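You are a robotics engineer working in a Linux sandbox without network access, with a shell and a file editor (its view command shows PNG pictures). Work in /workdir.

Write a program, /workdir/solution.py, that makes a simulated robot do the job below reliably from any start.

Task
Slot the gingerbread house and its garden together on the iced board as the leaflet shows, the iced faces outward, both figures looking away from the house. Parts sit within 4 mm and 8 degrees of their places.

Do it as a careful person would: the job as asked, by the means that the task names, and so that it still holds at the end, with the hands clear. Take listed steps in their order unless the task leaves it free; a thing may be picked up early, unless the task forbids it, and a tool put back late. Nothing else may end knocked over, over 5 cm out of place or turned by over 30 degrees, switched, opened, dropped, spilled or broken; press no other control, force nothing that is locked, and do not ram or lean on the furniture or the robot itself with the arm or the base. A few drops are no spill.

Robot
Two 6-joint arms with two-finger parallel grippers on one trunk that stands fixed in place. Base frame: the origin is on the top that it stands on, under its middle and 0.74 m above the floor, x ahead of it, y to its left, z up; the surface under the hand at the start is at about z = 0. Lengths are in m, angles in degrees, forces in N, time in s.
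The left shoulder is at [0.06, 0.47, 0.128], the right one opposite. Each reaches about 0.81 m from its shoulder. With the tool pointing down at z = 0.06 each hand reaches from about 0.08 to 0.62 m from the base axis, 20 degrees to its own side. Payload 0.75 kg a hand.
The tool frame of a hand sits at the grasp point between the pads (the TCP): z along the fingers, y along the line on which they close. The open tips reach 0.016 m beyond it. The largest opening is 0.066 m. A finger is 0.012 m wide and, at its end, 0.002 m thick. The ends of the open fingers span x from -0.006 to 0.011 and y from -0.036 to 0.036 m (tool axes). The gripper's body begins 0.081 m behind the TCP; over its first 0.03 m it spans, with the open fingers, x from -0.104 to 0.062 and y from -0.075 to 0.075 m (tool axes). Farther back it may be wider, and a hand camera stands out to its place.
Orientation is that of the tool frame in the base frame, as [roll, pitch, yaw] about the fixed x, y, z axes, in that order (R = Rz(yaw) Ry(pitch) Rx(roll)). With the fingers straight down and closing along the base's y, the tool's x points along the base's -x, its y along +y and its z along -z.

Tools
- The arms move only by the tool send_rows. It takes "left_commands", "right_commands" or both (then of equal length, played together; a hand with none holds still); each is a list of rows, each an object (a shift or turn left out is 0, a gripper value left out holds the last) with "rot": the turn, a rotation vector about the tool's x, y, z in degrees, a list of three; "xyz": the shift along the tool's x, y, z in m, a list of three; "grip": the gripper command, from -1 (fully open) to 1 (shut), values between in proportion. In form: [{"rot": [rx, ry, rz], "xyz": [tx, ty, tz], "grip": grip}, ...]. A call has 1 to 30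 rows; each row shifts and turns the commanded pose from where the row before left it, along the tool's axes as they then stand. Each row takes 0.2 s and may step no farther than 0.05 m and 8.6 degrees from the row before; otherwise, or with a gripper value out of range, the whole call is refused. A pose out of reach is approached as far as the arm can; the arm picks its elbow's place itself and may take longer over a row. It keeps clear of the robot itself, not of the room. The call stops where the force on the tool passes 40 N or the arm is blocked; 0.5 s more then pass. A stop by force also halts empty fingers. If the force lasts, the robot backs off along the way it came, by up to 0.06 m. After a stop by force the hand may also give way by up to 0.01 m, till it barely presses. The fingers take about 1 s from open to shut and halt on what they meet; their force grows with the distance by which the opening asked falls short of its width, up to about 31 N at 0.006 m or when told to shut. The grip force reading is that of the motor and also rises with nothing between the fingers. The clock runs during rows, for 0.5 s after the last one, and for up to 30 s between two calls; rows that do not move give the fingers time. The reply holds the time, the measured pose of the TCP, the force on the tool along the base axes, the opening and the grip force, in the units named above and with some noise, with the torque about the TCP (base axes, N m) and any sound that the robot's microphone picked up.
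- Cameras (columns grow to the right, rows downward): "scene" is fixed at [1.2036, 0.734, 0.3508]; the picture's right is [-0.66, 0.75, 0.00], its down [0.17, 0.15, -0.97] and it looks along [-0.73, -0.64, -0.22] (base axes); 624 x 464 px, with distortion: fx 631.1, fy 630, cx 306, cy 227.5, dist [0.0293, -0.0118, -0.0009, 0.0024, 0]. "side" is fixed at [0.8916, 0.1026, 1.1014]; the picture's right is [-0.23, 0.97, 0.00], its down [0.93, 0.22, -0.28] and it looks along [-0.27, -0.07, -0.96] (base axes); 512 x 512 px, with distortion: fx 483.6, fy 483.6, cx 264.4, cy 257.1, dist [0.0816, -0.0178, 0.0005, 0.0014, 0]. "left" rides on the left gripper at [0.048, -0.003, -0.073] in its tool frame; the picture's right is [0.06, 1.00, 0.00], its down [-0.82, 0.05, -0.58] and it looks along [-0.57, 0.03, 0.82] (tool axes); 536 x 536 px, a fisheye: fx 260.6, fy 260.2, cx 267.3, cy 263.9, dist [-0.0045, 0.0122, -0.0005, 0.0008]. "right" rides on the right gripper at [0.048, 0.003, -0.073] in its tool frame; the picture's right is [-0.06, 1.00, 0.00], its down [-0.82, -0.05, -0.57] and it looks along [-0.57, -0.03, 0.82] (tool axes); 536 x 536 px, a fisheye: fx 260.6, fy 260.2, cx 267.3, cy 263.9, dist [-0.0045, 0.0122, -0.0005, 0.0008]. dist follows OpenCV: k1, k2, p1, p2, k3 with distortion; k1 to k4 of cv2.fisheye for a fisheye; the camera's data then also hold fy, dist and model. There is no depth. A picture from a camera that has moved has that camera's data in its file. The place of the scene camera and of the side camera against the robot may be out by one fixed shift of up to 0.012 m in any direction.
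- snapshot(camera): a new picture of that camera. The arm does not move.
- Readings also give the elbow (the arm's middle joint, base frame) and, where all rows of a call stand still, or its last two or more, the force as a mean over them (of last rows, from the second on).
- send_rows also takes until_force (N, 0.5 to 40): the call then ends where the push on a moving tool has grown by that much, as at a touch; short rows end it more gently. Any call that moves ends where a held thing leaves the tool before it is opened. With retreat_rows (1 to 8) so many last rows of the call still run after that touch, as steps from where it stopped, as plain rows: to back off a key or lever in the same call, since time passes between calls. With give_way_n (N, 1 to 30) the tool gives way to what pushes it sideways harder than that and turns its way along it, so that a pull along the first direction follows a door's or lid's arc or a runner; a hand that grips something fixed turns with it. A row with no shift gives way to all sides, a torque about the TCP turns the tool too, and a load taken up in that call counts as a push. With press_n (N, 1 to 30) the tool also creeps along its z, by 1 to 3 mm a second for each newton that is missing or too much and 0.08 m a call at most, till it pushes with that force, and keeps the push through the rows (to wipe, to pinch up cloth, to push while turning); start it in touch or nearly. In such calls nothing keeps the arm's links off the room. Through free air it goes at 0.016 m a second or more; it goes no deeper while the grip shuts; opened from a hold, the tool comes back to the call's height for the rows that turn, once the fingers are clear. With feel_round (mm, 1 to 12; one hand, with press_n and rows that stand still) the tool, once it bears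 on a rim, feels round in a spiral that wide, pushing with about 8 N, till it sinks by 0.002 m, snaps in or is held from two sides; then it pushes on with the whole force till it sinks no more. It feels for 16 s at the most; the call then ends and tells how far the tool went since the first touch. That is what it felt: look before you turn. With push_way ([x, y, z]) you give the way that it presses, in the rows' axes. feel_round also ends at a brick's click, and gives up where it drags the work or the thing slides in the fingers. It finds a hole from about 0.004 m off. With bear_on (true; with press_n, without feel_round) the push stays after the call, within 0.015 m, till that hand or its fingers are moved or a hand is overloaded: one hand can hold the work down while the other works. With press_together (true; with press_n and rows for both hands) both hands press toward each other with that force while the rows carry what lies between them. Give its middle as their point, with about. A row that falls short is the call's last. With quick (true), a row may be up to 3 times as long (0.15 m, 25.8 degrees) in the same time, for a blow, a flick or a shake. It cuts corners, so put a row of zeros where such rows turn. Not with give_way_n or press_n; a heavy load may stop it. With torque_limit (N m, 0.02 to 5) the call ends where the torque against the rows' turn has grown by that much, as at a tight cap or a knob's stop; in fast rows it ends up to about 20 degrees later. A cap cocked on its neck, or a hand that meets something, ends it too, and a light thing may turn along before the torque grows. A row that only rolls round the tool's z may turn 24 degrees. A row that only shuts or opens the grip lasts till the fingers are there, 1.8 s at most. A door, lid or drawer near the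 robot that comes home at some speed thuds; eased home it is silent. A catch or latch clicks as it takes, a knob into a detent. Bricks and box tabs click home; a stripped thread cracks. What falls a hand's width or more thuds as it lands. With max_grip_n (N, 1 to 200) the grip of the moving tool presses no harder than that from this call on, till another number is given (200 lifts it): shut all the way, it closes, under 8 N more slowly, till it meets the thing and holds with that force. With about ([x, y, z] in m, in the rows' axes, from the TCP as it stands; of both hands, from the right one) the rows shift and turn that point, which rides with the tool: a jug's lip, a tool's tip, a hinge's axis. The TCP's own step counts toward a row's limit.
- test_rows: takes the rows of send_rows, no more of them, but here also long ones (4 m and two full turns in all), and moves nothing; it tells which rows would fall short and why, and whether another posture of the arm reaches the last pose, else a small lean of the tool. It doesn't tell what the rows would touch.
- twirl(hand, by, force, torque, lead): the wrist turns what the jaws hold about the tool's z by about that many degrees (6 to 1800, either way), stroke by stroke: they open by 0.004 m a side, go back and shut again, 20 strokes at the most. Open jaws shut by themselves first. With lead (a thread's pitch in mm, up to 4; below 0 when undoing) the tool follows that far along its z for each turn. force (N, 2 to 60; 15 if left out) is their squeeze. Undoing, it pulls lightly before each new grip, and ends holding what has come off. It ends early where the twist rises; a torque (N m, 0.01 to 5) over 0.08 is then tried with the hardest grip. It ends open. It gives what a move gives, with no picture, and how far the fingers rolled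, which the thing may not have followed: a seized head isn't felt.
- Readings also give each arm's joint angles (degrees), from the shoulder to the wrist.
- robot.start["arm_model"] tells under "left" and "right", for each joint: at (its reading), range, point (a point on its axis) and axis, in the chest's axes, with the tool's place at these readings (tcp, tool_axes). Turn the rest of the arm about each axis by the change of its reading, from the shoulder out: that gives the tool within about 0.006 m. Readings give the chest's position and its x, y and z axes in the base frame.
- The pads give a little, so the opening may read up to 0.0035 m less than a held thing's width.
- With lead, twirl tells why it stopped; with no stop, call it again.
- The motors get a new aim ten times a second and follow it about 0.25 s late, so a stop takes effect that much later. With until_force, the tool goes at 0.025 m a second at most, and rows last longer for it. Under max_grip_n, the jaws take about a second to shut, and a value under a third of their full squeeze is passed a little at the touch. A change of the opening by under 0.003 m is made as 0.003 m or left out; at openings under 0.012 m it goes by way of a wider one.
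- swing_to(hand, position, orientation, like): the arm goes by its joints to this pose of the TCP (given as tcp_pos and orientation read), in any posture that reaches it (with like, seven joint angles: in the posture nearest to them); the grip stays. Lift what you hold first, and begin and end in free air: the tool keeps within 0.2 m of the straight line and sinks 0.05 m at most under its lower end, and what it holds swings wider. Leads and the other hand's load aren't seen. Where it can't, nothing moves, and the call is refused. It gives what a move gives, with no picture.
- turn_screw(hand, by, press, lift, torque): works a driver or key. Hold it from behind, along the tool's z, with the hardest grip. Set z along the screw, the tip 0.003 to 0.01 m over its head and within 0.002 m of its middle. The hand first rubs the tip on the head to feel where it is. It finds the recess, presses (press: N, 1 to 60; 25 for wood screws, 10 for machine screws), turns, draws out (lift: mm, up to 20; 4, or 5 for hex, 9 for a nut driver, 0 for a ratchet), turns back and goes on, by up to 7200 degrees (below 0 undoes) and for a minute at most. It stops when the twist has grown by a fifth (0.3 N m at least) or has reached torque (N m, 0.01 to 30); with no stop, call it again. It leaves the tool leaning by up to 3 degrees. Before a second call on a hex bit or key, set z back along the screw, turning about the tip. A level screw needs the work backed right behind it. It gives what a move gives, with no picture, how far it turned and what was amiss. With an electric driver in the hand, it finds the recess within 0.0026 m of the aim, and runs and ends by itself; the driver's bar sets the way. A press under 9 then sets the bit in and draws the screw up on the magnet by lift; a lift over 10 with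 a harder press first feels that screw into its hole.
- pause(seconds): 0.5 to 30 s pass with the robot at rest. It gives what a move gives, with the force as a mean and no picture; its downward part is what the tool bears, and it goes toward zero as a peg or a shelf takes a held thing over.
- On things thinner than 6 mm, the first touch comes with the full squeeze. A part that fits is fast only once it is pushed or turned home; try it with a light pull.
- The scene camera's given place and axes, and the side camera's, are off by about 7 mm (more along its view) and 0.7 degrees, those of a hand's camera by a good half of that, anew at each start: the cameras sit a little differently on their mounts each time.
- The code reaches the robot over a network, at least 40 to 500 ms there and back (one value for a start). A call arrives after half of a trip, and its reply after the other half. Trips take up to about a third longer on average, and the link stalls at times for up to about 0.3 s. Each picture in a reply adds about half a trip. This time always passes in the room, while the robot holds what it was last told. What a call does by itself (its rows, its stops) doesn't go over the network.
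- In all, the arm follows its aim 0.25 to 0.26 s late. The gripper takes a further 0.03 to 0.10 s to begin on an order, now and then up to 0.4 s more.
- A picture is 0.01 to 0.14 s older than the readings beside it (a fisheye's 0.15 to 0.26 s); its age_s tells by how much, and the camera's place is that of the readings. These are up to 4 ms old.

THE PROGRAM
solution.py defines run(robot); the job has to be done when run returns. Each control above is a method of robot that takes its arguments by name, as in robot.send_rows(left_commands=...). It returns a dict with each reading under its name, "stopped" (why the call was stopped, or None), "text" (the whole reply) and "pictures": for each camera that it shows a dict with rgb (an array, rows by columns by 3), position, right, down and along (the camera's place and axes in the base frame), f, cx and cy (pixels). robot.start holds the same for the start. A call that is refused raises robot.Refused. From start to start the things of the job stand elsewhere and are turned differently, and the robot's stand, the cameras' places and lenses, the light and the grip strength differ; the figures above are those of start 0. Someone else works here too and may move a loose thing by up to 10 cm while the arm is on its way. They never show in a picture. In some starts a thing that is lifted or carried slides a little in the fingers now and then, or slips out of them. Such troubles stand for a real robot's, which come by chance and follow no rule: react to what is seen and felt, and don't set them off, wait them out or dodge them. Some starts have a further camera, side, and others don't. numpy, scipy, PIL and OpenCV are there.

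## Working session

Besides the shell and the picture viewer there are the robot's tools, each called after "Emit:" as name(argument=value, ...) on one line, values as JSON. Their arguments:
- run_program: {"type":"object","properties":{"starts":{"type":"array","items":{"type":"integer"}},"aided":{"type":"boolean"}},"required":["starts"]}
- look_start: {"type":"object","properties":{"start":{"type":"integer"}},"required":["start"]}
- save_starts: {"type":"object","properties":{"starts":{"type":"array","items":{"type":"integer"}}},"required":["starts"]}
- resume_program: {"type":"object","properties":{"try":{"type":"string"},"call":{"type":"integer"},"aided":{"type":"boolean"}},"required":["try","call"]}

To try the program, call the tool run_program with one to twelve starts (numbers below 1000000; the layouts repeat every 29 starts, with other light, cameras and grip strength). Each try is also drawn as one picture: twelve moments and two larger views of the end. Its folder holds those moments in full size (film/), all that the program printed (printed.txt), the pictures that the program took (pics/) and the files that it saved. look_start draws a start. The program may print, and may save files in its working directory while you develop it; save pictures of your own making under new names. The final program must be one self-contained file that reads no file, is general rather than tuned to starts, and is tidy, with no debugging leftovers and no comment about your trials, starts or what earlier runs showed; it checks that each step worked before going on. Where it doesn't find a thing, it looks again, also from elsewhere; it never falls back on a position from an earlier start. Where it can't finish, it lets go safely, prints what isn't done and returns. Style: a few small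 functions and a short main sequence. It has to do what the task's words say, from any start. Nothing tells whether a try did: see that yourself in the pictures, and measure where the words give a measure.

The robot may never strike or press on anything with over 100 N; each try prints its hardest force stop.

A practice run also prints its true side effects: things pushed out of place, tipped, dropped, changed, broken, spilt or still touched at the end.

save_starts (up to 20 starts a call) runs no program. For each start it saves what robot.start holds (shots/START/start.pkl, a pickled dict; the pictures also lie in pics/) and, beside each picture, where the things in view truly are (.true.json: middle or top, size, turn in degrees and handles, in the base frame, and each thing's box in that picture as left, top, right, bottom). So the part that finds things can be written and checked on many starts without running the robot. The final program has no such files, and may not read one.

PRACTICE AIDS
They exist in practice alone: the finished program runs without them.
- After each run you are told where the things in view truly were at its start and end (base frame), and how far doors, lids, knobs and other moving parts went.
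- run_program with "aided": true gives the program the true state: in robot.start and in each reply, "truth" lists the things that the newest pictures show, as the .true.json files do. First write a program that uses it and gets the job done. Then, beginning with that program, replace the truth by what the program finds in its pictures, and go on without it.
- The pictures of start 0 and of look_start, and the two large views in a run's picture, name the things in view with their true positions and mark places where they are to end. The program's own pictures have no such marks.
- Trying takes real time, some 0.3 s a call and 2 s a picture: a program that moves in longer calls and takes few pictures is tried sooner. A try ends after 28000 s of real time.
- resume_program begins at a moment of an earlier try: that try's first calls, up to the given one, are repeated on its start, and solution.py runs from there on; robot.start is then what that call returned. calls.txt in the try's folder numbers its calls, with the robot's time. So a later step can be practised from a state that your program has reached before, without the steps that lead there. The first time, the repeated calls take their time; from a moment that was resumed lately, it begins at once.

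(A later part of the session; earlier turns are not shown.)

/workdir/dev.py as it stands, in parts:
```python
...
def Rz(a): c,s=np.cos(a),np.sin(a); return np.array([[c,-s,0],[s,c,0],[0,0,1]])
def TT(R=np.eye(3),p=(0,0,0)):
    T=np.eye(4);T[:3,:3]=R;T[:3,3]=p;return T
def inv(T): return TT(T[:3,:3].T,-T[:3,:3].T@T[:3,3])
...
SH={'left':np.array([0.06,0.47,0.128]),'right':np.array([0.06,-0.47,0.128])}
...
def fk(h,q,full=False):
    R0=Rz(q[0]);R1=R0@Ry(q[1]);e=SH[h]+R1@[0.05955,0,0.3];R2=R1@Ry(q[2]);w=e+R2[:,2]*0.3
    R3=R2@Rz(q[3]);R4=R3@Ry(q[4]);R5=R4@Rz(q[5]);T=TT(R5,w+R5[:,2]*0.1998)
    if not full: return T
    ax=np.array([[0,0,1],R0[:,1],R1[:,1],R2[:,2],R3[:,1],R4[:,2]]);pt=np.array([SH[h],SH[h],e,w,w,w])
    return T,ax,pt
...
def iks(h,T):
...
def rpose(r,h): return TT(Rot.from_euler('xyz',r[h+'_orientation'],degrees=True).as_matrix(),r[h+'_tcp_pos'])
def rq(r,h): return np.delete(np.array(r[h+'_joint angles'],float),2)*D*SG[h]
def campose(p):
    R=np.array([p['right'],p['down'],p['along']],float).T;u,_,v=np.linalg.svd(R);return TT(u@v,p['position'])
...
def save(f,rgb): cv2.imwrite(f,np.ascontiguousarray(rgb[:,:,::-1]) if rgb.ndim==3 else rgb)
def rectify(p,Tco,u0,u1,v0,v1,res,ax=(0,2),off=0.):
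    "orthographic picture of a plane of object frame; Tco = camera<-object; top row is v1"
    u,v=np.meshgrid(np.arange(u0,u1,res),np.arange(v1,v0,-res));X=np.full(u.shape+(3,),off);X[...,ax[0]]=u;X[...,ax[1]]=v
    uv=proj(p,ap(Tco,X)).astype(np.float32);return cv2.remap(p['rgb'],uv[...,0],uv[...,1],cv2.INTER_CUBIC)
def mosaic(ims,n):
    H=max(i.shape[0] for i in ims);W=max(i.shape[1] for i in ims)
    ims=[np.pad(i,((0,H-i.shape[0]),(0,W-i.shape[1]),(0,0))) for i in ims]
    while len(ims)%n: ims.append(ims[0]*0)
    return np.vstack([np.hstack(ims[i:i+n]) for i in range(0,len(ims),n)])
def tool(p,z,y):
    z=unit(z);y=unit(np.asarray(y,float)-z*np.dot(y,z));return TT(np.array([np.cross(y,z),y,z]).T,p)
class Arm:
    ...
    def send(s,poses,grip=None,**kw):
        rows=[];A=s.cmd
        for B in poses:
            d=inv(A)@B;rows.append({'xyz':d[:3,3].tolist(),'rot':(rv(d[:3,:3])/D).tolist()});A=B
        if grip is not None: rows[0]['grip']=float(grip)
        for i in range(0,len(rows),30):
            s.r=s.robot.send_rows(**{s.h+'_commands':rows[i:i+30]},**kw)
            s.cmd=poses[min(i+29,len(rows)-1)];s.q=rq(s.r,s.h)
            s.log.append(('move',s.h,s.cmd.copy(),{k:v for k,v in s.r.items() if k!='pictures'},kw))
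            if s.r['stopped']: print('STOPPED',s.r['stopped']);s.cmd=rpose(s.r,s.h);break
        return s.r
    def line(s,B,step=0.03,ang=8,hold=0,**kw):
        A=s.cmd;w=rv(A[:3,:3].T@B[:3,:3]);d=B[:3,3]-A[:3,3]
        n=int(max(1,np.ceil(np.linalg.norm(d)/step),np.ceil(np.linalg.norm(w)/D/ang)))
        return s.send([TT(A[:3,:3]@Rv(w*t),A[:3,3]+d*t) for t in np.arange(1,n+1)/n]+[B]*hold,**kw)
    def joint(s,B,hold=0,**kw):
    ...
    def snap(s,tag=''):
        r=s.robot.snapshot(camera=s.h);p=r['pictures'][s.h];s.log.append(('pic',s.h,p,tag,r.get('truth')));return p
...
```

View /workdir/w/m.png

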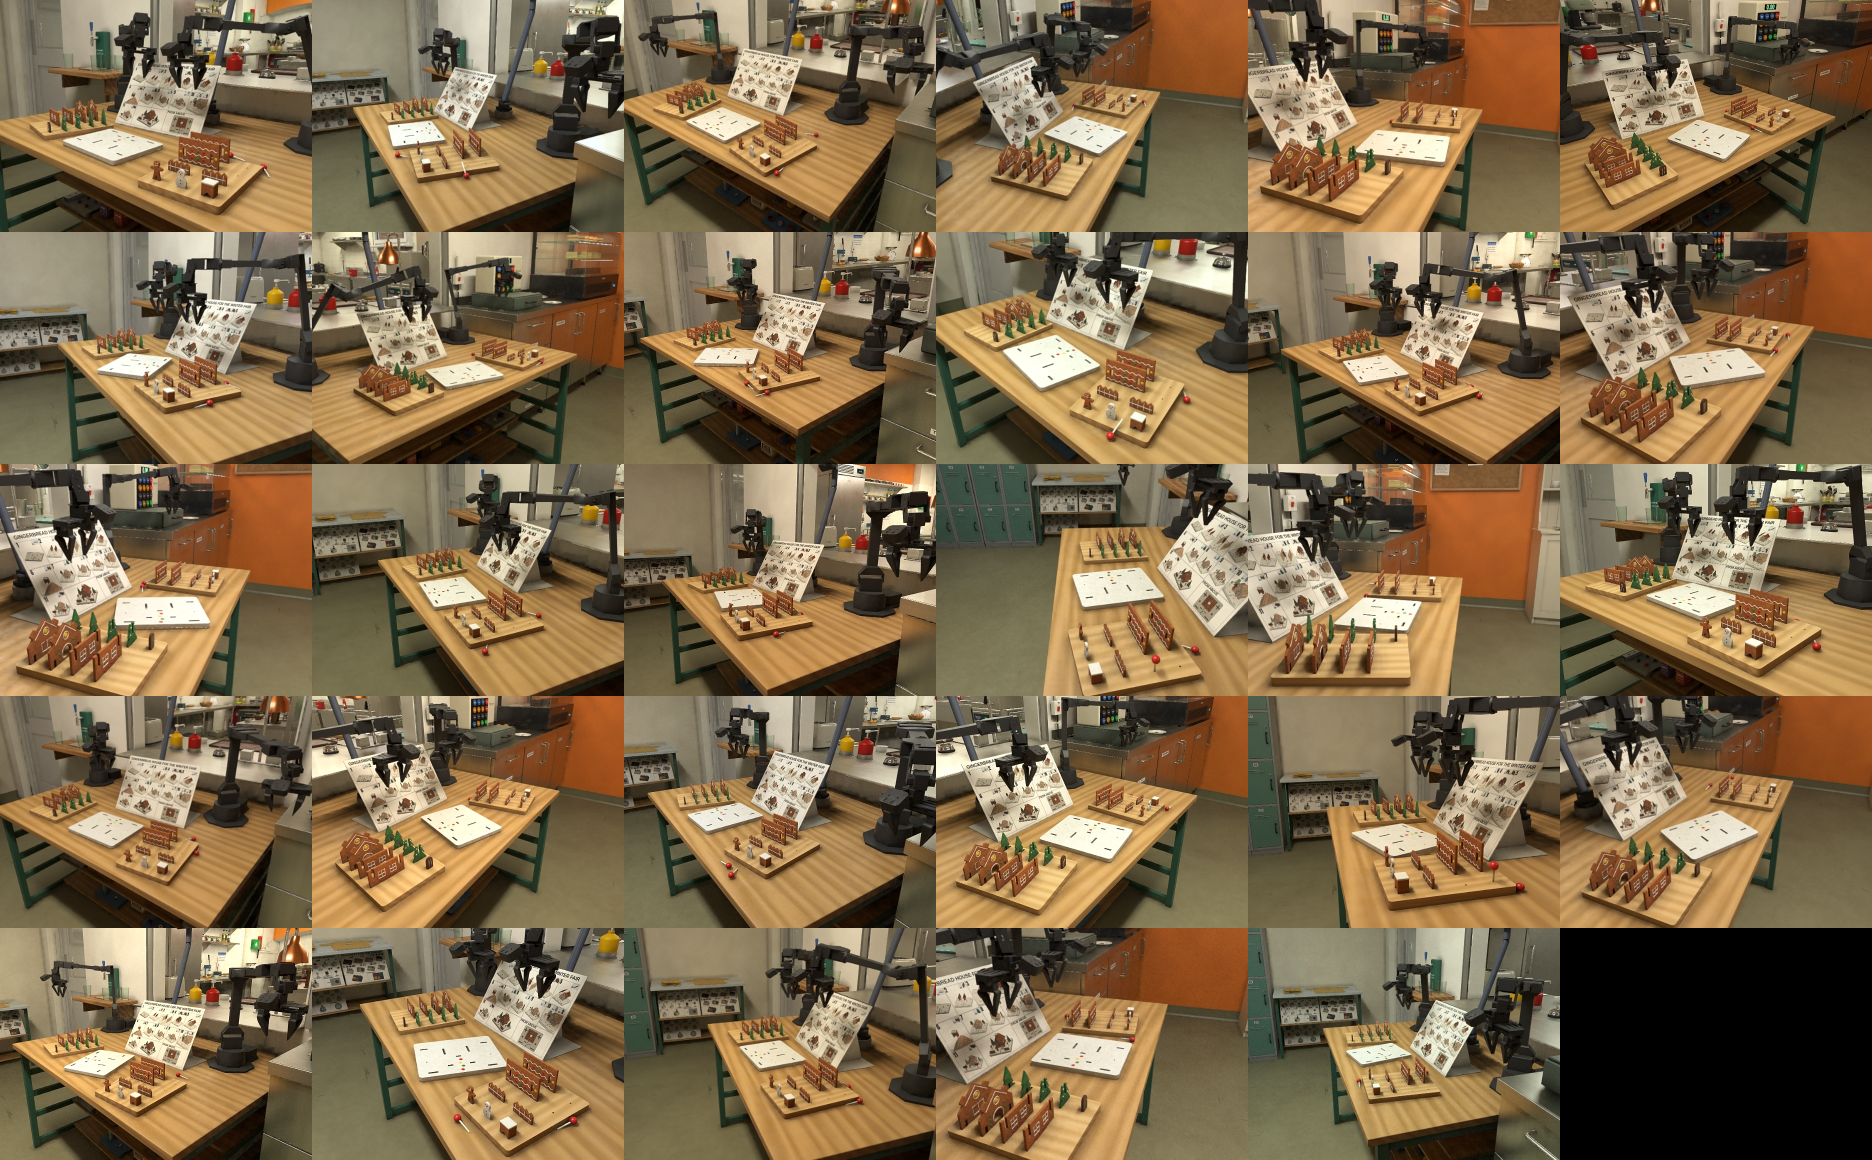

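```bash
cd /workdir
python - <<'E'
from dev import *
V=pickle.load(open('w/V.pkl','rb'));th=json.load(open('shots/0/pics/000_side.true.json'))['things']
ims=[]
for k in (2,3,10,14):
    p,T,side=V[k][0];print(k,len(V[k]),[v[2] for v in V[k]])
    ims.append(rectify(p,T,-.068,.068,-.056,.056,0.0003,off=side*0.003))
a=mosaic(ims,4);ims=[]
for k in (1,4,5,11,12,13):
    p,T,side=V[k][0];print(k,len(V[k]),[v[2] for v in V[k]])
    ims.append(rectify(p,T,-.036,.036,-.044,.044,0.00024,off=side*0.003))
save('w/m.png',mosaic([a,mosaic(ims,6)],1))
print(V.keys(),type(V['raw']),len(V['raw']))
E
```

```text
2 3 [np.float64(-1.0), np.float64(-1.0), np.float64(-1.0)]
3 3 [np.float64(-1.0), np.float64(-1.0), np.float64(-1.0)]
10 3 [np.float64(-1.0), np.float64(-1.0), np.float64(-1.0)]
14 3 [np.float64(-1.0), np.float64(-1.0), np.float64(-1.0)]
1 3 [np.float64(-1.0), np.float64(-1.0), np.float64(-1.0)]
4 3 [np.float64(1.0), np.float64(1.0), np.float64(1.0)]
5 3 [np.float64(-1.0), np.float64(-1.0), np.float64(-1.0)]
11 3 [np.float64(-1.0), np.float64(-1.0), np.float64(-1.0)]
12 3 [np.float64(-1.0), np.float64(-1.0), np.float64(-1.0)]
13 3 [np.float64(-1.0), np.float64(-1.0), np.float64(-1.0)]
dict_keys([10, 2, 3, 11, 12, 1, 14, 13, 5, 4, 16, 'raw']) <class 'list'> 5
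```

View /workdir/w/m.png

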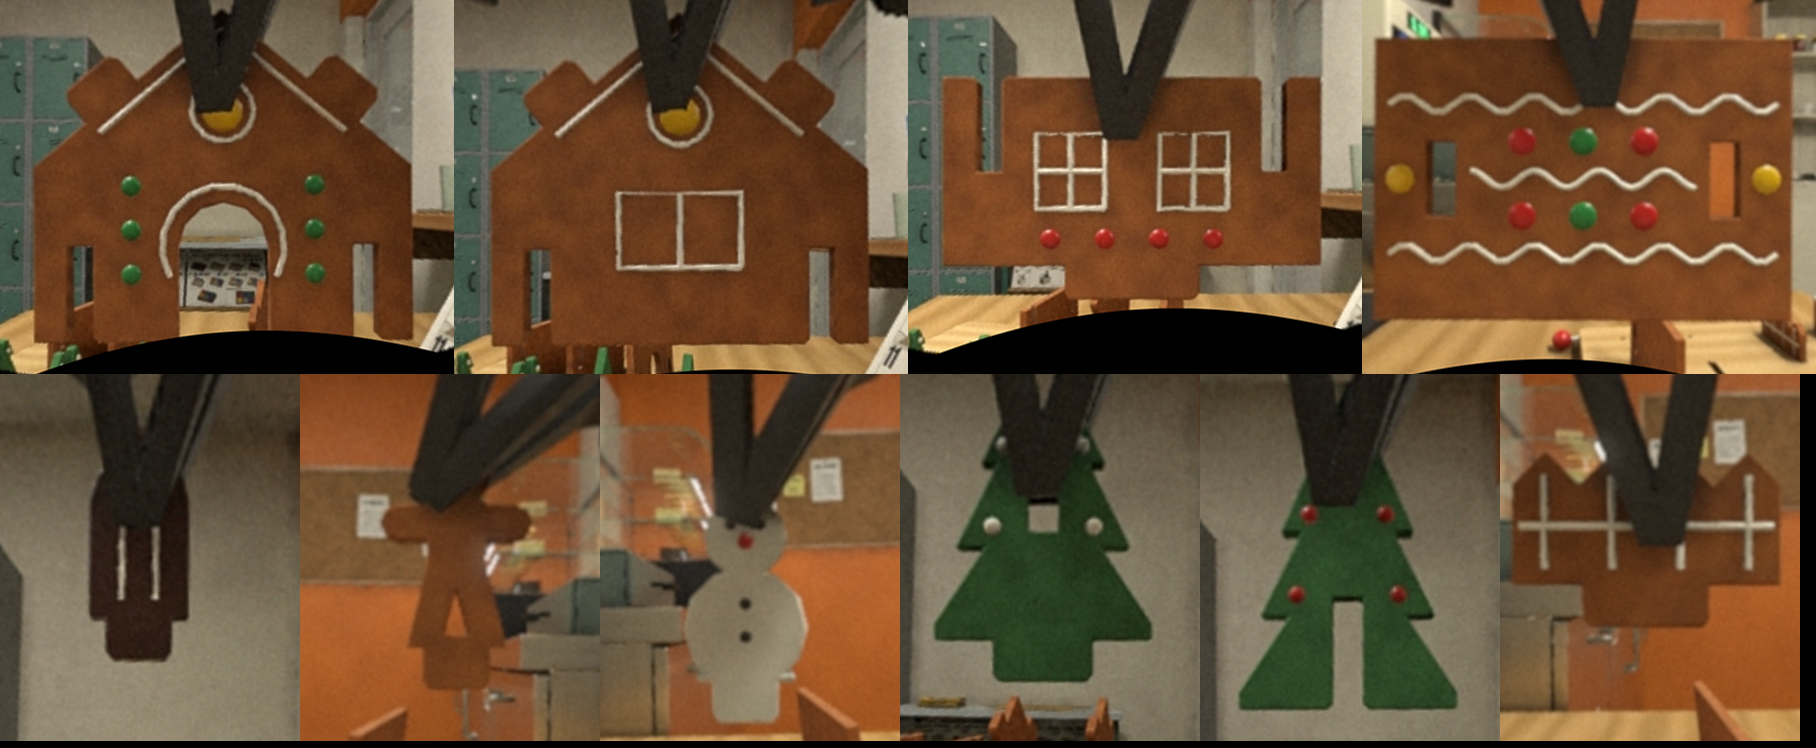

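```bash
cd /workdir && python - <<'E'
from dev import *
for s in range(29):
    r=pickle.load(open(f'shots/{s}/start.pkl','rb'));o=''
    for h in SH:
        T=rpose(r,h);q=rq(r,h);e=inv(fk(h,q))@T;p=r['pictures'][h];M=inv(T)@campose(p)
        o+=' | %s %s e%.1f q4=%d M%s f%.0f'%(np.round(T[:3,3],2),np.round(Rot.from_matrix(T[:3,:3]).as_euler('xyz',degrees=True)).astype(int),np.linalg.norm(e[:3,3])*1e3,q[4]/D,np.round(M[:3,3]*1e3).astype(int),p['f'])
    if s%2==0 or 1: print(s,o.replace('  ',' '),r['chest position'][2], 'side' in r['pictures'])
E
cat > solution.py <<'E'
import sys; sys.path.insert(0,'/workdir')
from dev import *
VIEWS=[((0.42,0.33,0.27),0,0,0),((0.45,0.25,0.27),80,0,0),((0.45,0.13,0.24),70,20,70),((0.50,0.20,0.25),135,10,80),((0.55,0.33,0.22),160,10,0),((0.42,0.48,0.22),50,25,60),((0.45,0.28,0.22),-40,20,-30)]
def view(h,p,look,tilt,toward):
    s=1 if h=='left' else -1
    d=Rz(-s*look*D)[:,0];t=Rz(-s*toward*D)[:,0];z=t*np.sin(tilt*D)-np.array([0,0,np.cos(tilt*D)])
    return tool([p[0],s*p[1],p[2]],z,np.cross(z,-d))
def run(robot):
    log=[];A={h:Arm(robot,h,log) for h in SH}
    for h,a in A.items():
        a.line(TT(a.cmd[:3,:3],[max(a.cmd[0,3],0.33),a.cmd[1,3],max(a.cmd[2,3],0.27)]));a.joint(view(h,*VIEWS[0]))
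    for h,a in A.items():
        for v in VIEWS:
            a.joint(view(h,*v),hold=2);a.snap()
        a.joint(view(h,*VIEWS[0]))
    log.insert(0,('start',{k:v for k,v in robot.start.items()}))
    pickle.dump(log,open('log.pkl','wb'))
E
python - <<'E'
from solution import *
for v in VIEWS: print([np.round(q/D) for q in iks('right',view('right',*v))])
E
```

```text
0  | [0.33 0.12 0.22] [ 179  0 -180] e0.3 q4=95 M[ 48 -3 -73] f261 | [ 0.33 -0.12 0.24] [-179  0 -180] e0.3 q4=98 M[ 48  3 -73] f261 0.1282 True
1  | [0.3 0.75 0.26] [-178  -2 -180] e0.4 q4=99 M[ 48 -3 -73] f261 | [ 0.33 -0.14 0.26] [-180  0 180] e0.5 q4=102 M[ 48  2 -72] f261 0.1279 True
2  | [0.29 0.75 0.26] [-179  -1 -180] e0.4 q4=98 M[ 47 -3 -73] f261 | [ 0.36 -0.68 0.2 ] [179 -2 180] e0.4 q4=87 M[ 48  4 -73] f261 0.128 True
3  | [0.37 0.19 0.22] [180 -1 180] e0.3 q4=92 M[ 48 -3 -73] f261 | [ 0.34 -0.08 0.21] [-179  0 -180] e0.5 q4=98 M[ 48  2 -73] f261 0.1279 True
4  | [0.34 0.7 0.2 ] [-179  -1 -180] e0.3 q4=88 M[ 48 -3 -73] f261 | [ 0.3 -0.18 0.25] [-180  0 -180] e0.5 q4=95 M[ 48  4 -73] f261 0.1279 True
5  | [0.34 0.7 0.2 ] [-179  -2 180] e0.4 q4=87 M[ 48 -3 -73] f261 | [ 0.33 -0.13 0.22] [-180  0 -180] e0.3 q4=93 M[ 47  3 -73] f261 0.1278 True
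6  | [0.37 0.2 0.22] [ 180  0 -180] e0.6 q4=91 M[ 48 -3 -72] f261 | [ 0.34 -0.1  0.22] [-179  0 -180] e0.5 q4=96 M[ 48  2 -73] f261 0.1279 True
7  | [0.24 0.67 0.29] [-179  -1 -180] e0.4 q4=102 M[ 48 -3 -72] f261 | [ 0.35 -0.07 0.25] [-179  0 -180] e0.4 q4=109 M[ 48  3 -73] f261 0.1281 True
8  | [0.34 0.7 0.21] [-179  -2 180] e0.4 q4=88 M[ 48 -3 -73] f261 | [ 0.31 -0.17 0.24] [-179  0 -180] e0.7 q4=94 M[ 47  2 -72] f261 0.128 True
9  | [0.37 0.2 0.22] [ 180  0 -180] e0.3 q4=91 M[ 47 -3 -72] f261 | [ 0.34 -0.09 0.21] [-179  0 -180] e0.3 q4=98 M[ 49  3 -73] f261 0.128 True
10  | [0.33 0.14 0.25] [ 180  0 -180] e0.5 q4=98 M[ 47 -3 -73] f261 | [ 0.33 -0.12 0.25] [-179  0 -180] e0.7 q4=101 M[ 48  3 -72] f261 0.1278 True
11  | [0.37 0.19 0.22] [ 180  0 -180] e0.3 q4=92 M[ 48 -3 -73] f261 | [ 0.34 -0.11 0.22] [-180  0 -180] e0.2 q4=95 M[ 48  3 -73] f261 0.128 True
12  | [0.29 0.74 0.27] [-180  0 -180] e0.3 q4=98 M[ 48 -3 -73] f261 | [ 0.33 -0.12 0.22] [-179  0 180] e0.4 q4=94 M[ 48  2 -73] f261 0.1281 True
13  | [0.37 0.2 0.22] [ 180  0 -180] e0.4 q4=91 M[ 48 -2 -73] f261 | [ 0.27 -0.1  0.27] [-179  0 -180] e0.3 q4=103 M[ 49  3 -73] f261 0.1281 True
14  | [0.29 0.76 0.23] [-178  -1 -180] e0.3 q4=92 M[ 48 -3 -72] f261 | [ 0.35 -0.07 0.21] [-179  0 -180] e0.4 q4=100 M[ 48  2 -73] f261 0.1282 True
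15  | [0.3 0.19 0.3 ] [180  0 180] e0.4 q4=105 M[ 48 -3 -73] f261 | [ 0.37 -0.67 0.24] [179 -2 180] e0.2 q4=95 M[ 47  2 -73] f261 0.128 True
16  | [0.33 0.13 0.25] [180  0 180] e0.4 q4=100 M[ 48 -3 -72] f261 | [ 0.32 -0.15 0.21] [-179  -1 -180] e0.4 q4=91 M[ 48  2 -73] f261 0.128 True
17  | [0.37 0.19 0.21] [180  0 180] e0.1 q4=92 M[ 48 -2 -72] f261 | [ 0.34 -0.09 0.21] [-180  0 -180] e0.6 q4=97 M[ 48  3 -72] f261 0.128 True
18  | [0.28 0.76 0.2 ] [-178  -1 -180] e0.6 q4=87 M[ 47 -3 -73] f261 | [ 0.35 -0.08 0.24] [-179  0 -180] e0.5 q4=105 M[ 47  3 -73] f261 0.1282 True
19  | [0.36 0.21 0.22] [180  0 180] e0.3 q4=90 M[ 48 -3 -73] f261 | [ 0.34 -0.09 0.22] [-180  0 -180] e0.5 q4=97 M[ 47  3 -73] f261 0.128 True
20  | [0.35 0.69 0.2 ] [-179  -2 -180] e0.7 q4=87 M[ 48 -3 -72] f261 | [ 0.34 -0.24 0.26] [-180  -1 -180] e0.5 q4=96 M[ 47  3 -73] f261 0.1281 True
21  | [0.29 0.75 0.2 ] [-178  -1 180] e0.6 q4=88 M[ 48 -3 -73] f261 | [ 0.34 -0.09 0.22] [-180  0 -180] e0.8 q4=97 M[ 47  2 -72] f261 0.128 True
22  | [0.33 0.14 0.22] [180  0 180] e0.8 q4=92 M[ 48 -2 -72] f261 | [ 0.32 -0.14 0.22] [-179  -1 180] e0.1 q4=92 M[ 49  3 -72] f261 0.1281 True
23  | [0.34 0.24 0.25] [ 180  -1 -180] e0.5 q4=95 M[ 48 -2 -72] f261 | [ 0.28 -0.07 0.27] [-179  0 180] e0.3 q4=107 M[ 49  3 -73] f261 0.128 True
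24  | [0.29 0.76 0.25] [-178  -1 -180] e0.3 q4=97 M[ 48 -3 -73] f261 | [ 0.36 -0.68 0.26] [179 -2 180] e0.3 q4=98 M[ 48  2 -73] f261 0.128 True
25  | [0.35 0.23 0.25] [180  0 180] e0.4 q4=95 M[ 48 -3 -73] f261 | [ 0.35 -0.06 0.21] [-179  0 -180] e0.5 q4=104 M[ 47  3 -73] f261 0.1281 True
26  | [0.32 0.15 0.28] [ 180  0 -180] e0.5 q4=103 M[ 47 -3 -73] f261 | [ 0.32 -0.14 0.25] [-179  0 -180] e0.2 q4=98 M[ 48  3 -73] f261 0.1281 True
27  | [0.37 0.2 0.22] [179  0 180] e0.6 q4=90 M[ 47 -3 -73] f261 | [ 0.34 -0.09 0.22] [-179  0 -180] e0.5 q4=98 M[ 48  4 -73] f261 0.128 True
28  | [0.34 0.7 0.27] [-179  -2 180] e0.5 q4=100 M[ 48 -3 -73] f261 | [ 0.33 -0.13 0.24] [-180  0 180] e0.3 q4=98 M[ 49  3 -73] f261 0.1279 True
[array([ 21.,   6.,  75.,   0., 100.,  21.])]
[array([ 29.,  20.,  54.,   0., 106., -51.])]
[array([ 37.,  21.,  62.,  11.,  81., -33.]), array([  37.,   21.,   62., -169.,  -81.,  147.])]
[array([  29.,   32.,   39.,    8.,  102., -105.]), array([  29.,   32.,   39., -172., -102.,   75.])]
[array([  17.,   25.,   58.,   -3.,   88., -143.])]
[array([-15.,  -6., 102.,  25.,  78., -68.]), array([ -15.,   -6.,  102., -155.,  -78.,  112.])]
[array([ 34.,   8.,  84., -18.,  80.,  77.]), array([  34.,    8.,   84.,  162.,  -80., -103.])]
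```

Emit:
run_program(starts=[1,2,3,4,5,7,13,15,18,22])

```text
start 1: the program ran to its end; ended at 54 s after 34 calls; force stops 0; side effects: none; picture: runs/012_start1/film.png
truly, at the start (base frame, m): iced house board middle [0.54, 0.036, 0.009], turned -100.0 degrees; chocolate door middle [0.581, -0.2, 0.035], turned 89.0 degrees; door gable middle [0.414, -0.307, 0.058], turned 89.0 degrees; window gable middle [0.359, -0.306, 0.058], turned 89.0 degrees; gingerbread man middle [0.607, 0.273, 0.04], turned 78.0 degrees; sugar snowman middle [0.621, 0.341, 0.038], turned 78.0 degrees; gingerbread wall middle [0.469, -0.308, 0.043], turned 89.0 degrees; lower tree half middle [0.471, -0.193, 0.042], turned 89.0 degrees; upper tree half middle [0.416, -0.192, 0.047], turned 89.0 degrees; gingerbread fence middle [0.542, 0.306, 0.031], turned 78.0 degrees; gingerbread wall middle [0.524, -0.309, 0.043], turned 89.0 degrees; lower tree half middle [0.526, -0.194, 0.042], turned 89.0 degrees; upper tree half middle [0.361, -0.191, 0.047], turned 89.0 degrees; gingerbread fence middle [0.563, 0.404, 0.031], turned 78.0 degrees; gingerbread roof middle [0.472, 0.336, 0.05], turned 78.0 degrees; red lollipop middle [0.658, 0.239, 0.007], turned 59.0 degrees
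truly, at the end (base frame, m): iced house board middle [0.54, 0.036, 0.009], turned -100.0 degrees; chocolate door middle [0.581, -0.2, 0.035], turned 89.0 degrees; door gable middle [0.414, -0.307, 0.058], turned 89.0 degrees; window gable middle [0.359, -0.306, 0.058], turned 89.0 degrees; gingerbread man middle [0.607, 0.273, 0.04], turned 78.0 degrees; sugar snowman middle [0.621, 0.341, 0.038], turned 78.0 degrees; gingerbread wall middle [0.469, -0.308, 0.043], turned 89.0 degrees; lower tree half middle [0.471, -0.193, 0.042], turned 89.0 degrees; upper tree half middle [0.416, -0.192, 0.047], turned 89.0 degrees; gingerbread fence middle [0.542, 0.306, 0.031], turned 78.0 degrees; gingerbread wall middle [0.524, -0.309, 0.043], turned 89.0 degrees; lower tree half middle [0.526, -0.194, 0.042], turned 89.0 degrees; upper tree half middle [0.361, -0.191, 0.047], turned 89.0 degrees; gingerbread fence middle [0.563, 0.404, 0.031], turned 78.0 degrees; gingerbread roof middle [0.472, 0.336, 0.05], turned 78.0 degrees; red lollipop middle [0.658, 0.239, 0.007], turned 59.0 degrees

start 2: the program ran to its end; ended at 53 s after 34 calls; force stops 0; side effects: none; picture: runs/012_start2/film.png
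truly, at the start (base frame, m): iced house board middle [0.525, 0.064, 0.009], turned 88.0 degrees; chocolate door middle [0.592, -0.161, 0.035], turned 98.0 degrees; door gable middle [0.443, -0.292, 0.058], turned 98.0 degrees; window gable middle [0.388, -0.299, 0.058], turned 98.0 degrees; gingerbread man middle [0.643, 0.294, 0.04], turned 80.0 degrees; sugar snowman middle [0.655, 0.363, 0.038], turned 80.0 degrees; gingerbread wall middle [0.497, -0.285, 0.043], turned 98.0 degrees; lower tree half middle [0.482, -0.171, 0.042], turned 98.0 degrees; upper tree half middle [0.427, -0.178, 0.047], turned 98.0 degrees; gingerbread fence middle [0.577, 0.325, 0.031], turned 80.0 degrees; gingerbread wall middle [0.552, -0.278, 0.043], turned 98.0 degrees; lower tree half middle [0.536, -0.164, 0.042], turned 98.0 degrees; upper tree half middle [0.373, -0.185, 0.047], turned 98.0 degrees; gingerbread fence middle [0.594, 0.424, 0.031], turned 80.0 degrees; gingerbread roof middle [0.506, 0.353, 0.05], turned 80.0 degrees; red lollipop middle [0.647, 0.487, 0.006], turned 89.0 degrees
truly, at the end (base frame, m): iced house board middle [0.525, 0.064, 0.009], turned 88.0 degrees; chocolate door middle [0.592, -0.161, 0.035], turned 98.0 degrees; door gable middle [0.443, -0.292, 0.058], turned 98.0 degrees; window gable middle [0.388, -0.299, 0.058], turned 98.0 degrees; gingerbread man middle [0.643, 0.294, 0.04], turned 80.0 degrees; sugar snowman middle [0.655, 0.363, 0.038], turned 80.0 degrees; gingerbread wall middle [0.497, -0.285, 0.043], turned 98.0 degrees; lower tree half middle [0.482, -0.171, 0.042], turned 98.0 degrees; upper tree half middle [0.427, -0.178, 0.047], turned 98.0 degrees; gingerbread fence middle [0.577, 0.325, 0.031], turned 80.0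 degrees; gingerbread wall middle [0.552, -0.278, 0.043], turned 98.0 degrees; lower tree half middle [0.536, -0.164, 0.042], turned 98.0 degrees; upper tree half middle [0.373, -0.185, 0.047], turned 98.0 degrees; gingerbread fence middle [0.594, 0.424, 0.031], turned 80.0 degrees; gingerbread roof middle [0.506, 0.353, 0.05], turned 80.0 degrees; red lollipop middle [0.647, 0.487, 0.006], turned 89.0 degrees

start 3: the program ran to its end; ended at 54 s after 34 calls; force stops 0; side effects: none; picture: runs/012_start3/film.png
truly, at the start (base frame, m): iced house board middle [0.473, 0.002, 0.009], turned 165.0 degrees; chocolate door middle [0.546, -0.223, 0.035], turned 90.0 degrees; door gable middle [0.38, -0.333, 0.058], turned 90.0 degrees; window gable middle [0.325, -0.333, 0.058], turned 90.0 degrees; gingerbread man middle [0.559, 0.274, 0.04], turned 82.0 degrees; sugar snowman middle [0.568, 0.343, 0.038], turned 82.0 degrees; gingerbread wall middle [0.435, -0.333, 0.043], turned 90.0 degrees; lower tree half middle [0.436, -0.218, 0.042], turned 90.0 degrees; upper tree half middle [0.381, -0.218, 0.047], turned 90.0 degrees; gingerbread fence middle [0.492, 0.303, 0.031], turned 82.0 degrees; gingerbread wall middle [0.49, -0.333, 0.043], turned 90.0 degrees; lower tree half middle [0.491, -0.218, 0.042], turned 90.0 degrees; upper tree half middle [0.326, -0.218, 0.047], turned 90.0 degrees; gingerbread fence middle [0.505, 0.402, 0.031], turned 82.0 degrees; gingerbread roof middle [0.42, 0.328, 0.05], turned 82.0 degrees; red lollipop middle [0.301, 0.259, 0.007], turned -173.0 degrees
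truly, at the end (base frame, m): iced house board middle [0.473, 0.002, 0.009], turned 165.0 degrees; chocolate door middle [0.546, -0.223, 0.035], turned 90.0 degrees; door gable middle [0.38, -0.333, 0.058], turned 90.0 degrees; window gable middle [0.325, -0.333, 0.058], turned 90.0 degrees; gingerbread man middle [0.559, 0.274, 0.04], turned 82.0 degrees; sugar snowman middle [0.568, 0.343, 0.038], turned 82.0 degrees; gingerbread wall middle [0.435, -0.333, 0.043], turned 90.0 degrees; lower tree half middle [0.436, -0.218, 0.042], turned 90.0 degrees; upper tree half middle [0.381, -0.218, 0.047], turned 90.0 degrees; gingerbread fence middle [0.492, 0.303, 0.031], turned 82.0 degrees; gingerbread wall middle [0.49, -0.333, 0.043], turned 90.0 degrees; lower tree half middle [0.491, -0.218, 0.042], turned 90.0 degrees; upper tree half middle [0.326, -0.218, 0.047], turned 90.0 degrees; gingerbread fence middle [0.505, 0.402, 0.031], turned 82.0 degrees; gingerbread roof middle [0.42, 0.328, 0.05], turned 82.0 degrees; red lollipop middle [0.301, 0.259, 0.007], turned -173.0 degrees

start 4: the program ran to its end; ended at 50 s after 34 calls; force stops 0; side effects: none; picture: runs/012_start4/film.png
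truly, at the start (base frame, m): iced house board middle [0.546, -0.048, 0.009], turned 9.0 degrees; chocolate door middle [0.584, -0.265, 0.035], turned 89.0 degrees; door gable middle [0.417, -0.373, 0.058], turned 89.0 degrees; window gable middle [0.362, -0.372, 0.058], turned 89.0 degrees; gingerbread man middle [0.649, 0.215, 0.04], turned 98.0 degrees; sugar snowman middle [0.639, 0.284, 0.038], turned 98.0 degrees; gingerbread wall middle [0.472, -0.374, 0.043], turned 89.0 degrees; lower tree half middle [0.474, -0.259, 0.042], turned 89.0 degrees; upper tree half middle [0.419, -0.258, 0.047], turned 89.0 degrees; gingerbread fence middle [0.577, 0.225, 0.031], turned 98.0 degrees; gingerbread wall middle [0.527, -0.374, 0.043], turned 89.0 degrees; lower tree half middle [0.529, -0.259, 0.042], turned 89.0 degrees; upper tree half middle [0.364, -0.257, 0.047], turned 89.0 degrees; gingerbread fence middle [0.563, 0.324, 0.031], turned 98.0 degrees; gingerbread roof middle [0.501, 0.229, 0.05], turned 98.0 degrees; red lollipop middle [0.624, 0.401, 0.007], turned -89.0 degrees
truly, at the end (base frame, m): iced house board middle [0.546, -0.048, 0.009], turned 9.0 degrees; chocolate door middle [0.584, -0.265, 0.035], turned 89.0 degrees; door gable middle [0.417, -0.373, 0.058], turned 89.0 degrees; window gable middle [0.362, -0.372, 0.058], turned 89.0 degrees; gingerbread man middle [0.649, 0.215, 0.04], turned 98.0 degrees; sugar snowman middle [0.639, 0.284, 0.038], turned 98.0 degrees; gingerbread wall middle [0.472, -0.374, 0.043], turned 89.0 degrees; lower tree half middle [0.474, -0.259, 0.042], turned 89.0 degrees; upper tree half middle [0.419, -0.258, 0.047], turned 89.0 degrees; gingerbread fence middle [0.577, 0.225, 0.031], turned 98.0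 degrees; gingerbread wall middle [0.527, -0.374, 0.043], turned 89.0 degrees; lower tree half middle [0.529, -0.259, 0.042], turned 89.0 degrees; upper tree half middle [0.364, -0.257, 0.047], turned 89.0 degrees; gingerbread fence middle [0.563, 0.324, 0.031], turned 98.0 degrees; gingerbread roof middle [0.501, 0.229, 0.05], turned 98.0 degrees; red lollipop middle [0.624, 0.401, 0.007], turned -89.0 degrees

start 5: the program ran to its end; ended at 56 s after 34 calls; force stops 0; side effects: none; picture: runs/012_start5/film.png
truly, at the start (base frame, m): iced house board middle [0.507, -0.025, 0.009], turned 18.0 degrees; chocolate door middle [0.617, -0.305, 0.035], turned 90.0 degrees; door gable middle [0.453, -0.415, 0.058], turned 90.0 degrees; window gable middle [0.398, -0.415, 0.058], turned 90.0 degrees; gingerbread man middle [0.613, 0.246, 0.04], turned 98.0 degrees; sugar snowman middle [0.603, 0.316, 0.038], turned 98.0 degrees; gingerbread wall middle [0.508, -0.415, 0.043], turned 90.0 degrees; lower tree half middle [0.507, -0.3, 0.042], turned 90.0 degrees; upper tree half middle [0.452, -0.3, 0.047], turned 90.0 degrees; gingerbread fence middle [0.541, 0.257, 0.031], turned 98.0 degrees; gingerbread wall middle [0.563, -0.415, 0.043], turned 90.0 degrees; lower tree half middle [0.562, -0.3, 0.042], turned 90.0 degrees; upper tree half middle [0.397, -0.3, 0.047], turned 90.0 degrees; gingerbread fence middle [0.527, 0.356, 0.031], turned 98.0 degrees; gingerbread roof middle [0.464, 0.262, 0.05], turned 98.0 degrees; red lollipop middle [0.575, 0.194, 0.007], turned -73.0 degrees
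truly, at the end (base frame, m): iced house board middle [0.507, -0.025, 0.009], turned 18.0 degrees; chocolate door middle [0.617, -0.305, 0.035], turned 90.0 degrees; door gable middle [0.453, -0.415, 0.058], turned 90.0 degrees; window gable middle [0.398, -0.415, 0.058], turned 90.0 degrees; gingerbread man middle [0.613, 0.246, 0.04], turned 98.0 degrees; sugar snowman middle [0.603, 0.316, 0.038], turned 98.0 degrees; gingerbread wall middle [0.508, -0.415, 0.043], turned 90.0 degrees; lower tree half middle [0.507, -0.3, 0.042], turned 90.0 degrees; upper tree half middle [0.452, -0.3, 0.047], turned 90.0 degrees; gingerbread fence middle [0.541, 0.257, 0.031], turned 98.0 degrees; gingerbread wall middle [0.563, -0.415, 0.043], turned 90.0 degrees; lower tree half middle [0.562, -0.3, 0.042], turned 90.0 degrees; upper tree half middle [0.397, -0.3, 0.047], turned 90.0 degrees; gingerbread fence middle [0.527, 0.356, 0.031], turned 98.0 degrees; gingerbread roof middle [0.464, 0.262, 0.05], turned 98.0 degrees; red lollipop middle [0.575, 0.194, 0.007], turned -73.0 degrees

start 7: the program ran to its end; ended at 54 s after 34 calls; force stops 0; side effects: none; picture: runs/012_start7/film.png
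truly, at the start (base frame, m): iced house board middle [0.515, 0.039, 0.009], turned 72.0 degrees; chocolate door middle [0.582, -0.205, 0.035], turned 90.0 degrees; door gable middle [0.417, -0.314, 0.058], turned 90.0 degrees; window gable middle [0.362, -0.314, 0.058], turned 90.0 degrees; gingerbread man middle [0.634, 0.31, 0.04], turned 94.0 degrees; sugar snowman middle [0.629, 0.38, 0.038], turned 94.0 degrees; gingerbread wall middle [0.472, -0.315, 0.043], turned 90.0 degrees; lower tree half middle [0.472, -0.2, 0.042], turned 90.0 degrees; upper tree half middle [0.417, -0.199, 0.047], turned 90.0 degrees; gingerbread fence middle [0.563, 0.325, 0.031], turned 94.0 degrees; gingerbread wall middle [0.527, -0.315, 0.043], turned 90.0 degrees; lower tree half middle [0.527, -0.2, 0.042], turned 90.0 degrees; upper tree half middle [0.362, -0.199, 0.047], turned 90.0 degrees; gingerbread fence middle [0.555, 0.425, 0.031], turned 94.0 degrees; gingerbread roof middle [0.487, 0.334, 0.05], turned 94.0 degrees; red lollipop middle [0.666, 0.416, 0.007], turned -179.0 degrees
truly, at the end (base frame, m): iced house board middle [0.515, 0.039, 0.009], turned 72.0 degrees; chocolate door middle [0.582, -0.205, 0.035], turned 90.0 degrees; door gable middle [0.417, -0.314, 0.058], turned 90.0 degrees; window gable middle [0.362, -0.314, 0.058], turned 90.0 degrees; gingerbread man middle [0.634, 0.31, 0.04], turned 94.0 degrees; sugar snowman middle [0.629, 0.38, 0.038], turned 94.0 degrees; gingerbread wall middle [0.472, -0.315, 0.043], turned 90.0 degrees; lower tree half middle [0.472, -0.2, 0.042], turned 90.0 degrees; upper tree half middle [0.417, -0.199, 0.047], turned 90.0 degrees; gingerbread fence middle [0.563, 0.325, 0.031], turned 94.0 degrees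; gingerbread wall middle [0.527, -0.315, 0.043], turned 90.0 degrees; lower tree half middle [0.527, -0.2, 0.042], turned 90.0 degrees; upper tree half middle [0.362, -0.199, 0.047], turned 90.0 degrees; gingerbread fence middle [0.555, 0.425, 0.031], turned 94.0 degrees; gingerbread roof middle [0.487, 0.334, 0.05], turned 94.0 degrees; red lollipop middle [0.666, 0.416, 0.007], turned -179.0 degrees

start 13: the program ran to its end; ended at 48 s after 34 calls; force stops 0; side effects: none; picture: runs/012_start13/film.png
truly, at the start (base frame, m): iced house board middle [0.541, 0.052, 0.009], turned 84.0 degrees; chocolate door middle [0.598, -0.188, 0.035], turned 95.0 degrees; door gable middle [0.442, -0.312, 0.058], turned 95.0 degrees; window gable middle [0.388, -0.317, 0.058], turned 95.0 degrees; gingerbread man middle [0.629, 0.298, 0.04], turned 88.0 degrees; sugar snowman middle [0.631, 0.368, 0.038], turned 88.0 degrees; gingerbread wall middle [0.497, -0.307, 0.043], turned 95.0 degrees; lower tree half middle [0.488, -0.193, 0.042], turned 95.0 degrees; upper tree half middle [0.433, -0.198, 0.047], turned 95.0 degrees; gingerbread fence middle [0.56, 0.32, 0.031], turned 88.0 degrees; gingerbread wall middle [0.552, -0.303, 0.043], turned 95.0 degrees; lower tree half middle [0.542, -0.188, 0.042], turned 95.0 degrees; upper tree half middle [0.378, -0.202, 0.047], turned 95.0 degrees; gingerbread fence middle [0.563, 0.42, 0.031], turned 88.0 degrees; gingerbread roof middle [0.485, 0.337, 0.05], turned 88.0 degrees; red lollipop middle [0.348, 0.384, 0.007], turned -167.0 degrees
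truly, at the end (base frame, m): iced house board middle [0.541, 0.052, 0.009], turned 84.0 degrees; chocolate door middle [0.598, -0.188, 0.035], turned 95.0 degrees; door gable middle [0.442, -0.312, 0.058], turned 95.0 degrees; window gable middle [0.388, -0.317, 0.058], turned 95.0 degrees; gingerbread man middle [0.629, 0.298, 0.04], turned 88.0 degrees; sugar snowman middle [0.631, 0.368, 0.038], turned 88.0 degrees; gingerbread wall middle [0.497, -0.307, 0.043], turned 95.0 degrees; lower tree half middle [0.488, -0.193, 0.042], turned 95.0 degrees; upper tree half middle [0.433, -0.198, 0.047], turned 95.0 degrees; gingerbread fence middle [0.56, 0.32, 0.031], turned 88.0 degrees; gingerbread wall middle [0.552, -0.303, 0.043], turned 95.0 degrees; lower tree half middle [0.542, -0.188, 0.042], turned 95.0 degrees; upper tree half middle [0.378, -0.202, 0.047], turned 95.0 degrees; gingerbread fence middle [0.563, 0.42, 0.031], turned 88.0 degrees; gingerbread roof middle [0.485, 0.337, 0.05], turned 88.0 degrees; red lollipop middle [0.348, 0.384, 0.007], turned -167.0 degrees

start 15: the program ran to its end; ended at 57 s after 34 calls; force stops 0; side effects: none; picture: runs/012_start15/film.png
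truly, at the start (base frame, m): iced house board middle [0.502, 0.075, 0.009], turned 9.0 degrees; chocolate door middle [0.58, -0.167, 0.035], turned 94.0 degrees; door gable middle [0.424, -0.289, 0.058], turned 94.0 degrees; window gable middle [0.369, -0.293, 0.058], turned 94.0 degrees; gingerbread man middle [0.632, 0.348, 0.04], turned 100.0 degrees; sugar snowman middle [0.619, 0.417, 0.038], turned 100.0 degrees; gingerbread wall middle [0.479, -0.285, 0.043], turned 94.0 degrees; lower tree half middle [0.47, -0.17, 0.042], turned 94.0 degrees; upper tree half middle [0.415, -0.174, 0.047], turned 94.0 degrees; gingerbread fence middle [0.559, 0.356, 0.031], turned 100.0 degrees; gingerbread wall middle [0.534, -0.281, 0.043], turned 94.0 degrees; lower tree half middle [0.525, -0.166, 0.042], turned 94.0 degrees; upper tree half middle [0.36, -0.179, 0.047], turned 94.0 degrees; gingerbread fence middle [0.542, 0.454, 0.031], turned 100.0 degrees; gingerbread roof middle [0.483, 0.357, 0.05], turned 100.0 degrees; red lollipop middle [0.463, 0.47, 0.038], turned 100.0 degrees
truly, at the end (base frame, m): iced house board middle [0.502, 0.075, 0.009], turned 9.0 degrees; chocolate door middle [0.58, -0.167, 0.035], turned 94.0 degrees; door gable middle [0.424, -0.289, 0.058], turned 94.0 degrees; window gable middle [0.369, -0.293, 0.058], turned 94.0 degrees; gingerbread man middle [0.632, 0.348, 0.04], turned 100.0 degrees; sugar snowman middle [0.619, 0.417, 0.038], turned 100.0 degrees; gingerbread wall middle [0.479, -0.285, 0.043], turned 94.0 degrees; lower tree half middle [0.47, -0.17, 0.042], turned 94.0 degrees; upper tree half middle [0.415, -0.174, 0.047], turned 94.0 degrees; gingerbread fence middle [0.559, 0.356, 0.031], turned 100.0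 degrees; gingerbread wall middle [0.534, -0.281, 0.043], turned 94.0 degrees; lower tree half middle [0.525, -0.166, 0.042], turned 94.0 degrees; upper tree half middle [0.36, -0.179, 0.047], turned 94.0 degrees; gingerbread fence middle [0.542, 0.454, 0.031], turned 100.0 degrees; gingerbread roof middle [0.483, 0.357, 0.05], turned 100.0 degrees; red lollipop middle [0.463, 0.47, 0.038], turned 100.0 degrees

start 18: the program ran to its end; ended at 63 s after 34 calls; force stops 0; side effects: none; picture: runs/012_start18/film.png
truly, at the start (base frame, m): iced house board middle [0.509, 0.086, 0.009], turned -87.0 degrees; chocolate door middle [0.59, -0.195, 0.035], turned 93.0 degrees; door gable middle [0.431, -0.315, 0.058], turned 93.0 degrees; window gable middle [0.377, -0.318, 0.058], turned 93.0 degrees; gingerbread man middle [0.649, 0.355, 0.04], turned 98.0 degrees; sugar snowman middle [0.639, 0.425, 0.038], turned 98.0 degrees; gingerbread wall middle [0.486, -0.312, 0.043], turned 93.0 degrees; lower tree half middle [0.48, -0.197, 0.042], turned 93.0 degrees; upper tree half middle [0.425, -0.2, 0.047], turned 93.0 degrees; gingerbread fence middle [0.577, 0.365, 0.031], turned 98.0 degrees; gingerbread wall middle [0.541, -0.309, 0.043], turned 93.0 degrees; lower tree half middle [0.535, -0.194, 0.042], turned 93.0 degrees; upper tree half middle [0.37, -0.203, 0.047], turned 93.0 degrees; gingerbread fence middle [0.563, 0.464, 0.031], turned 98.0 degrees; gingerbread roof middle [0.5, 0.37, 0.05], turned 98.0 degrees; red lollipop middle [0.356, 0.438, 0.007], turned 32.0 degrees
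truly, at the end (base frame, m): iced house board middle [0.509, 0.086, 0.009], turned -87.0 degrees; chocolate door middle [0.59, -0.195, 0.035], turned 93.0 degrees; door gable middle [0.431, -0.315, 0.058], turned 93.0 degrees; window gable middle [0.377, -0.318, 0.058], turned 93.0 degrees; gingerbread man middle [0.649, 0.355, 0.04], turned 98.0 degrees; sugar snowman middle [0.639, 0.425, 0.038], turned 98.0 degrees; gingerbread wall middle [0.486, -0.312, 0.043], turned 93.0 degrees; lower tree half middle [0.48, -0.197, 0.042], turned 93.0 degrees; upper tree half middle [0.425, -0.2, 0.047], turned 93.0 degrees; gingerbread fence middle [0.577, 0.365, 0.031], turned 98.0 degrees; gingerbread wall middle [0.541, -0.309, 0.043], turned 93.0 degrees; lower tree half middle [0.535, -0.194, 0.042], turned 93.0 degrees; upper tree half middle [0.37, -0.203, 0.047], turned 93.0 degrees; gingerbread fence middle [0.563, 0.464, 0.031], turned 98.0 degrees; gingerbread roof middle [0.5, 0.37, 0.05], turned 98.0 degrees; red lollipop middle [0.356, 0.438, 0.007], turned 32.0 degrees

start 22: the program ran to its end; ended at 57 s after 34 calls; force stops 0; side effects: none; picture: runs/012_start22/film.png
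truly, at the start (base frame, m): iced house board middle [0.461, 0.015, 0.009], turned -72.0 degrees; chocolate door middle [0.532, -0.24, 0.035], turned 89.0 degrees; door gable middle [0.366, -0.348, 0.058], turned 89.0 degrees; window gable middle [0.311, -0.348, 0.058], turned 89.0 degrees; gingerbread man middle [0.554, 0.239, 0.04], turned 88.0 degrees; sugar snowman middle [0.557, 0.309, 0.038], turned 88.0 degrees; gingerbread wall middle [0.421, -0.349, 0.043], turned 89.0 degrees; lower tree half middle [0.422, -0.234, 0.042], turned 89.0 degrees; upper tree half middle [0.367, -0.233, 0.047], turned 89.0 degrees; gingerbread fence middle [0.485, 0.262, 0.031], turned 88.0 degrees; gingerbread wall middle [0.476, -0.349, 0.043], turned 89.0 degrees; lower tree half middle [0.477, -0.234, 0.042], turned 89.0 degrees; upper tree half middle [0.312, -0.233, 0.047], turned 89.0 degrees; gingerbread fence middle [0.49, 0.362, 0.031], turned 88.0 degrees; gingerbread roof middle [0.411, 0.281, 0.05], turned 88.0 degrees; red lollipop middle [0.301, 0.4, 0.007], turned -170.0 degrees
truly, at the end (base frame, m): iced house board middle [0.461, 0.015, 0.009], turned -72.0 degrees; chocolate door middle [0.532, -0.24, 0.035], turned 89.0 degrees; door gable middle [0.366, -0.348, 0.058], turned 89.0 degrees; window gable middle [0.311, -0.348, 0.058], turned 89.0 degrees; gingerbread man middle [0.554, 0.239, 0.04], turned 88.0 degrees; sugar snowman middle [0.557, 0.309, 0.038], turned 88.0 degrees; gingerbread wall middle [0.421, -0.349, 0.043], turned 89.0 degrees; lower tree half middle [0.422, -0.234, 0.042], turned 89.0 degrees; upper tree half middle [0.367, -0.233, 0.047], turned 89.0 degrees; gingerbread fence middle [0.485, 0.262, 0.031], turned 88.0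 degrees; gingerbread wall middle [0.476, -0.349, 0.043], turned 89.0 degrees; lower tree half middle [0.477, -0.234, 0.042], turned 89.0 degrees; upper tree half middle [0.312, -0.233, 0.047], turned 89.0 degrees; gingerbread fence middle [0.49, 0.362, 0.031], turned 88.0 degrees; gingerbread roof middle [0.411, 0.281, 0.05], turned 88.0 degrees; red lollipop middle [0.301, 0.4, 0.007], turned -170.0 degrees
```

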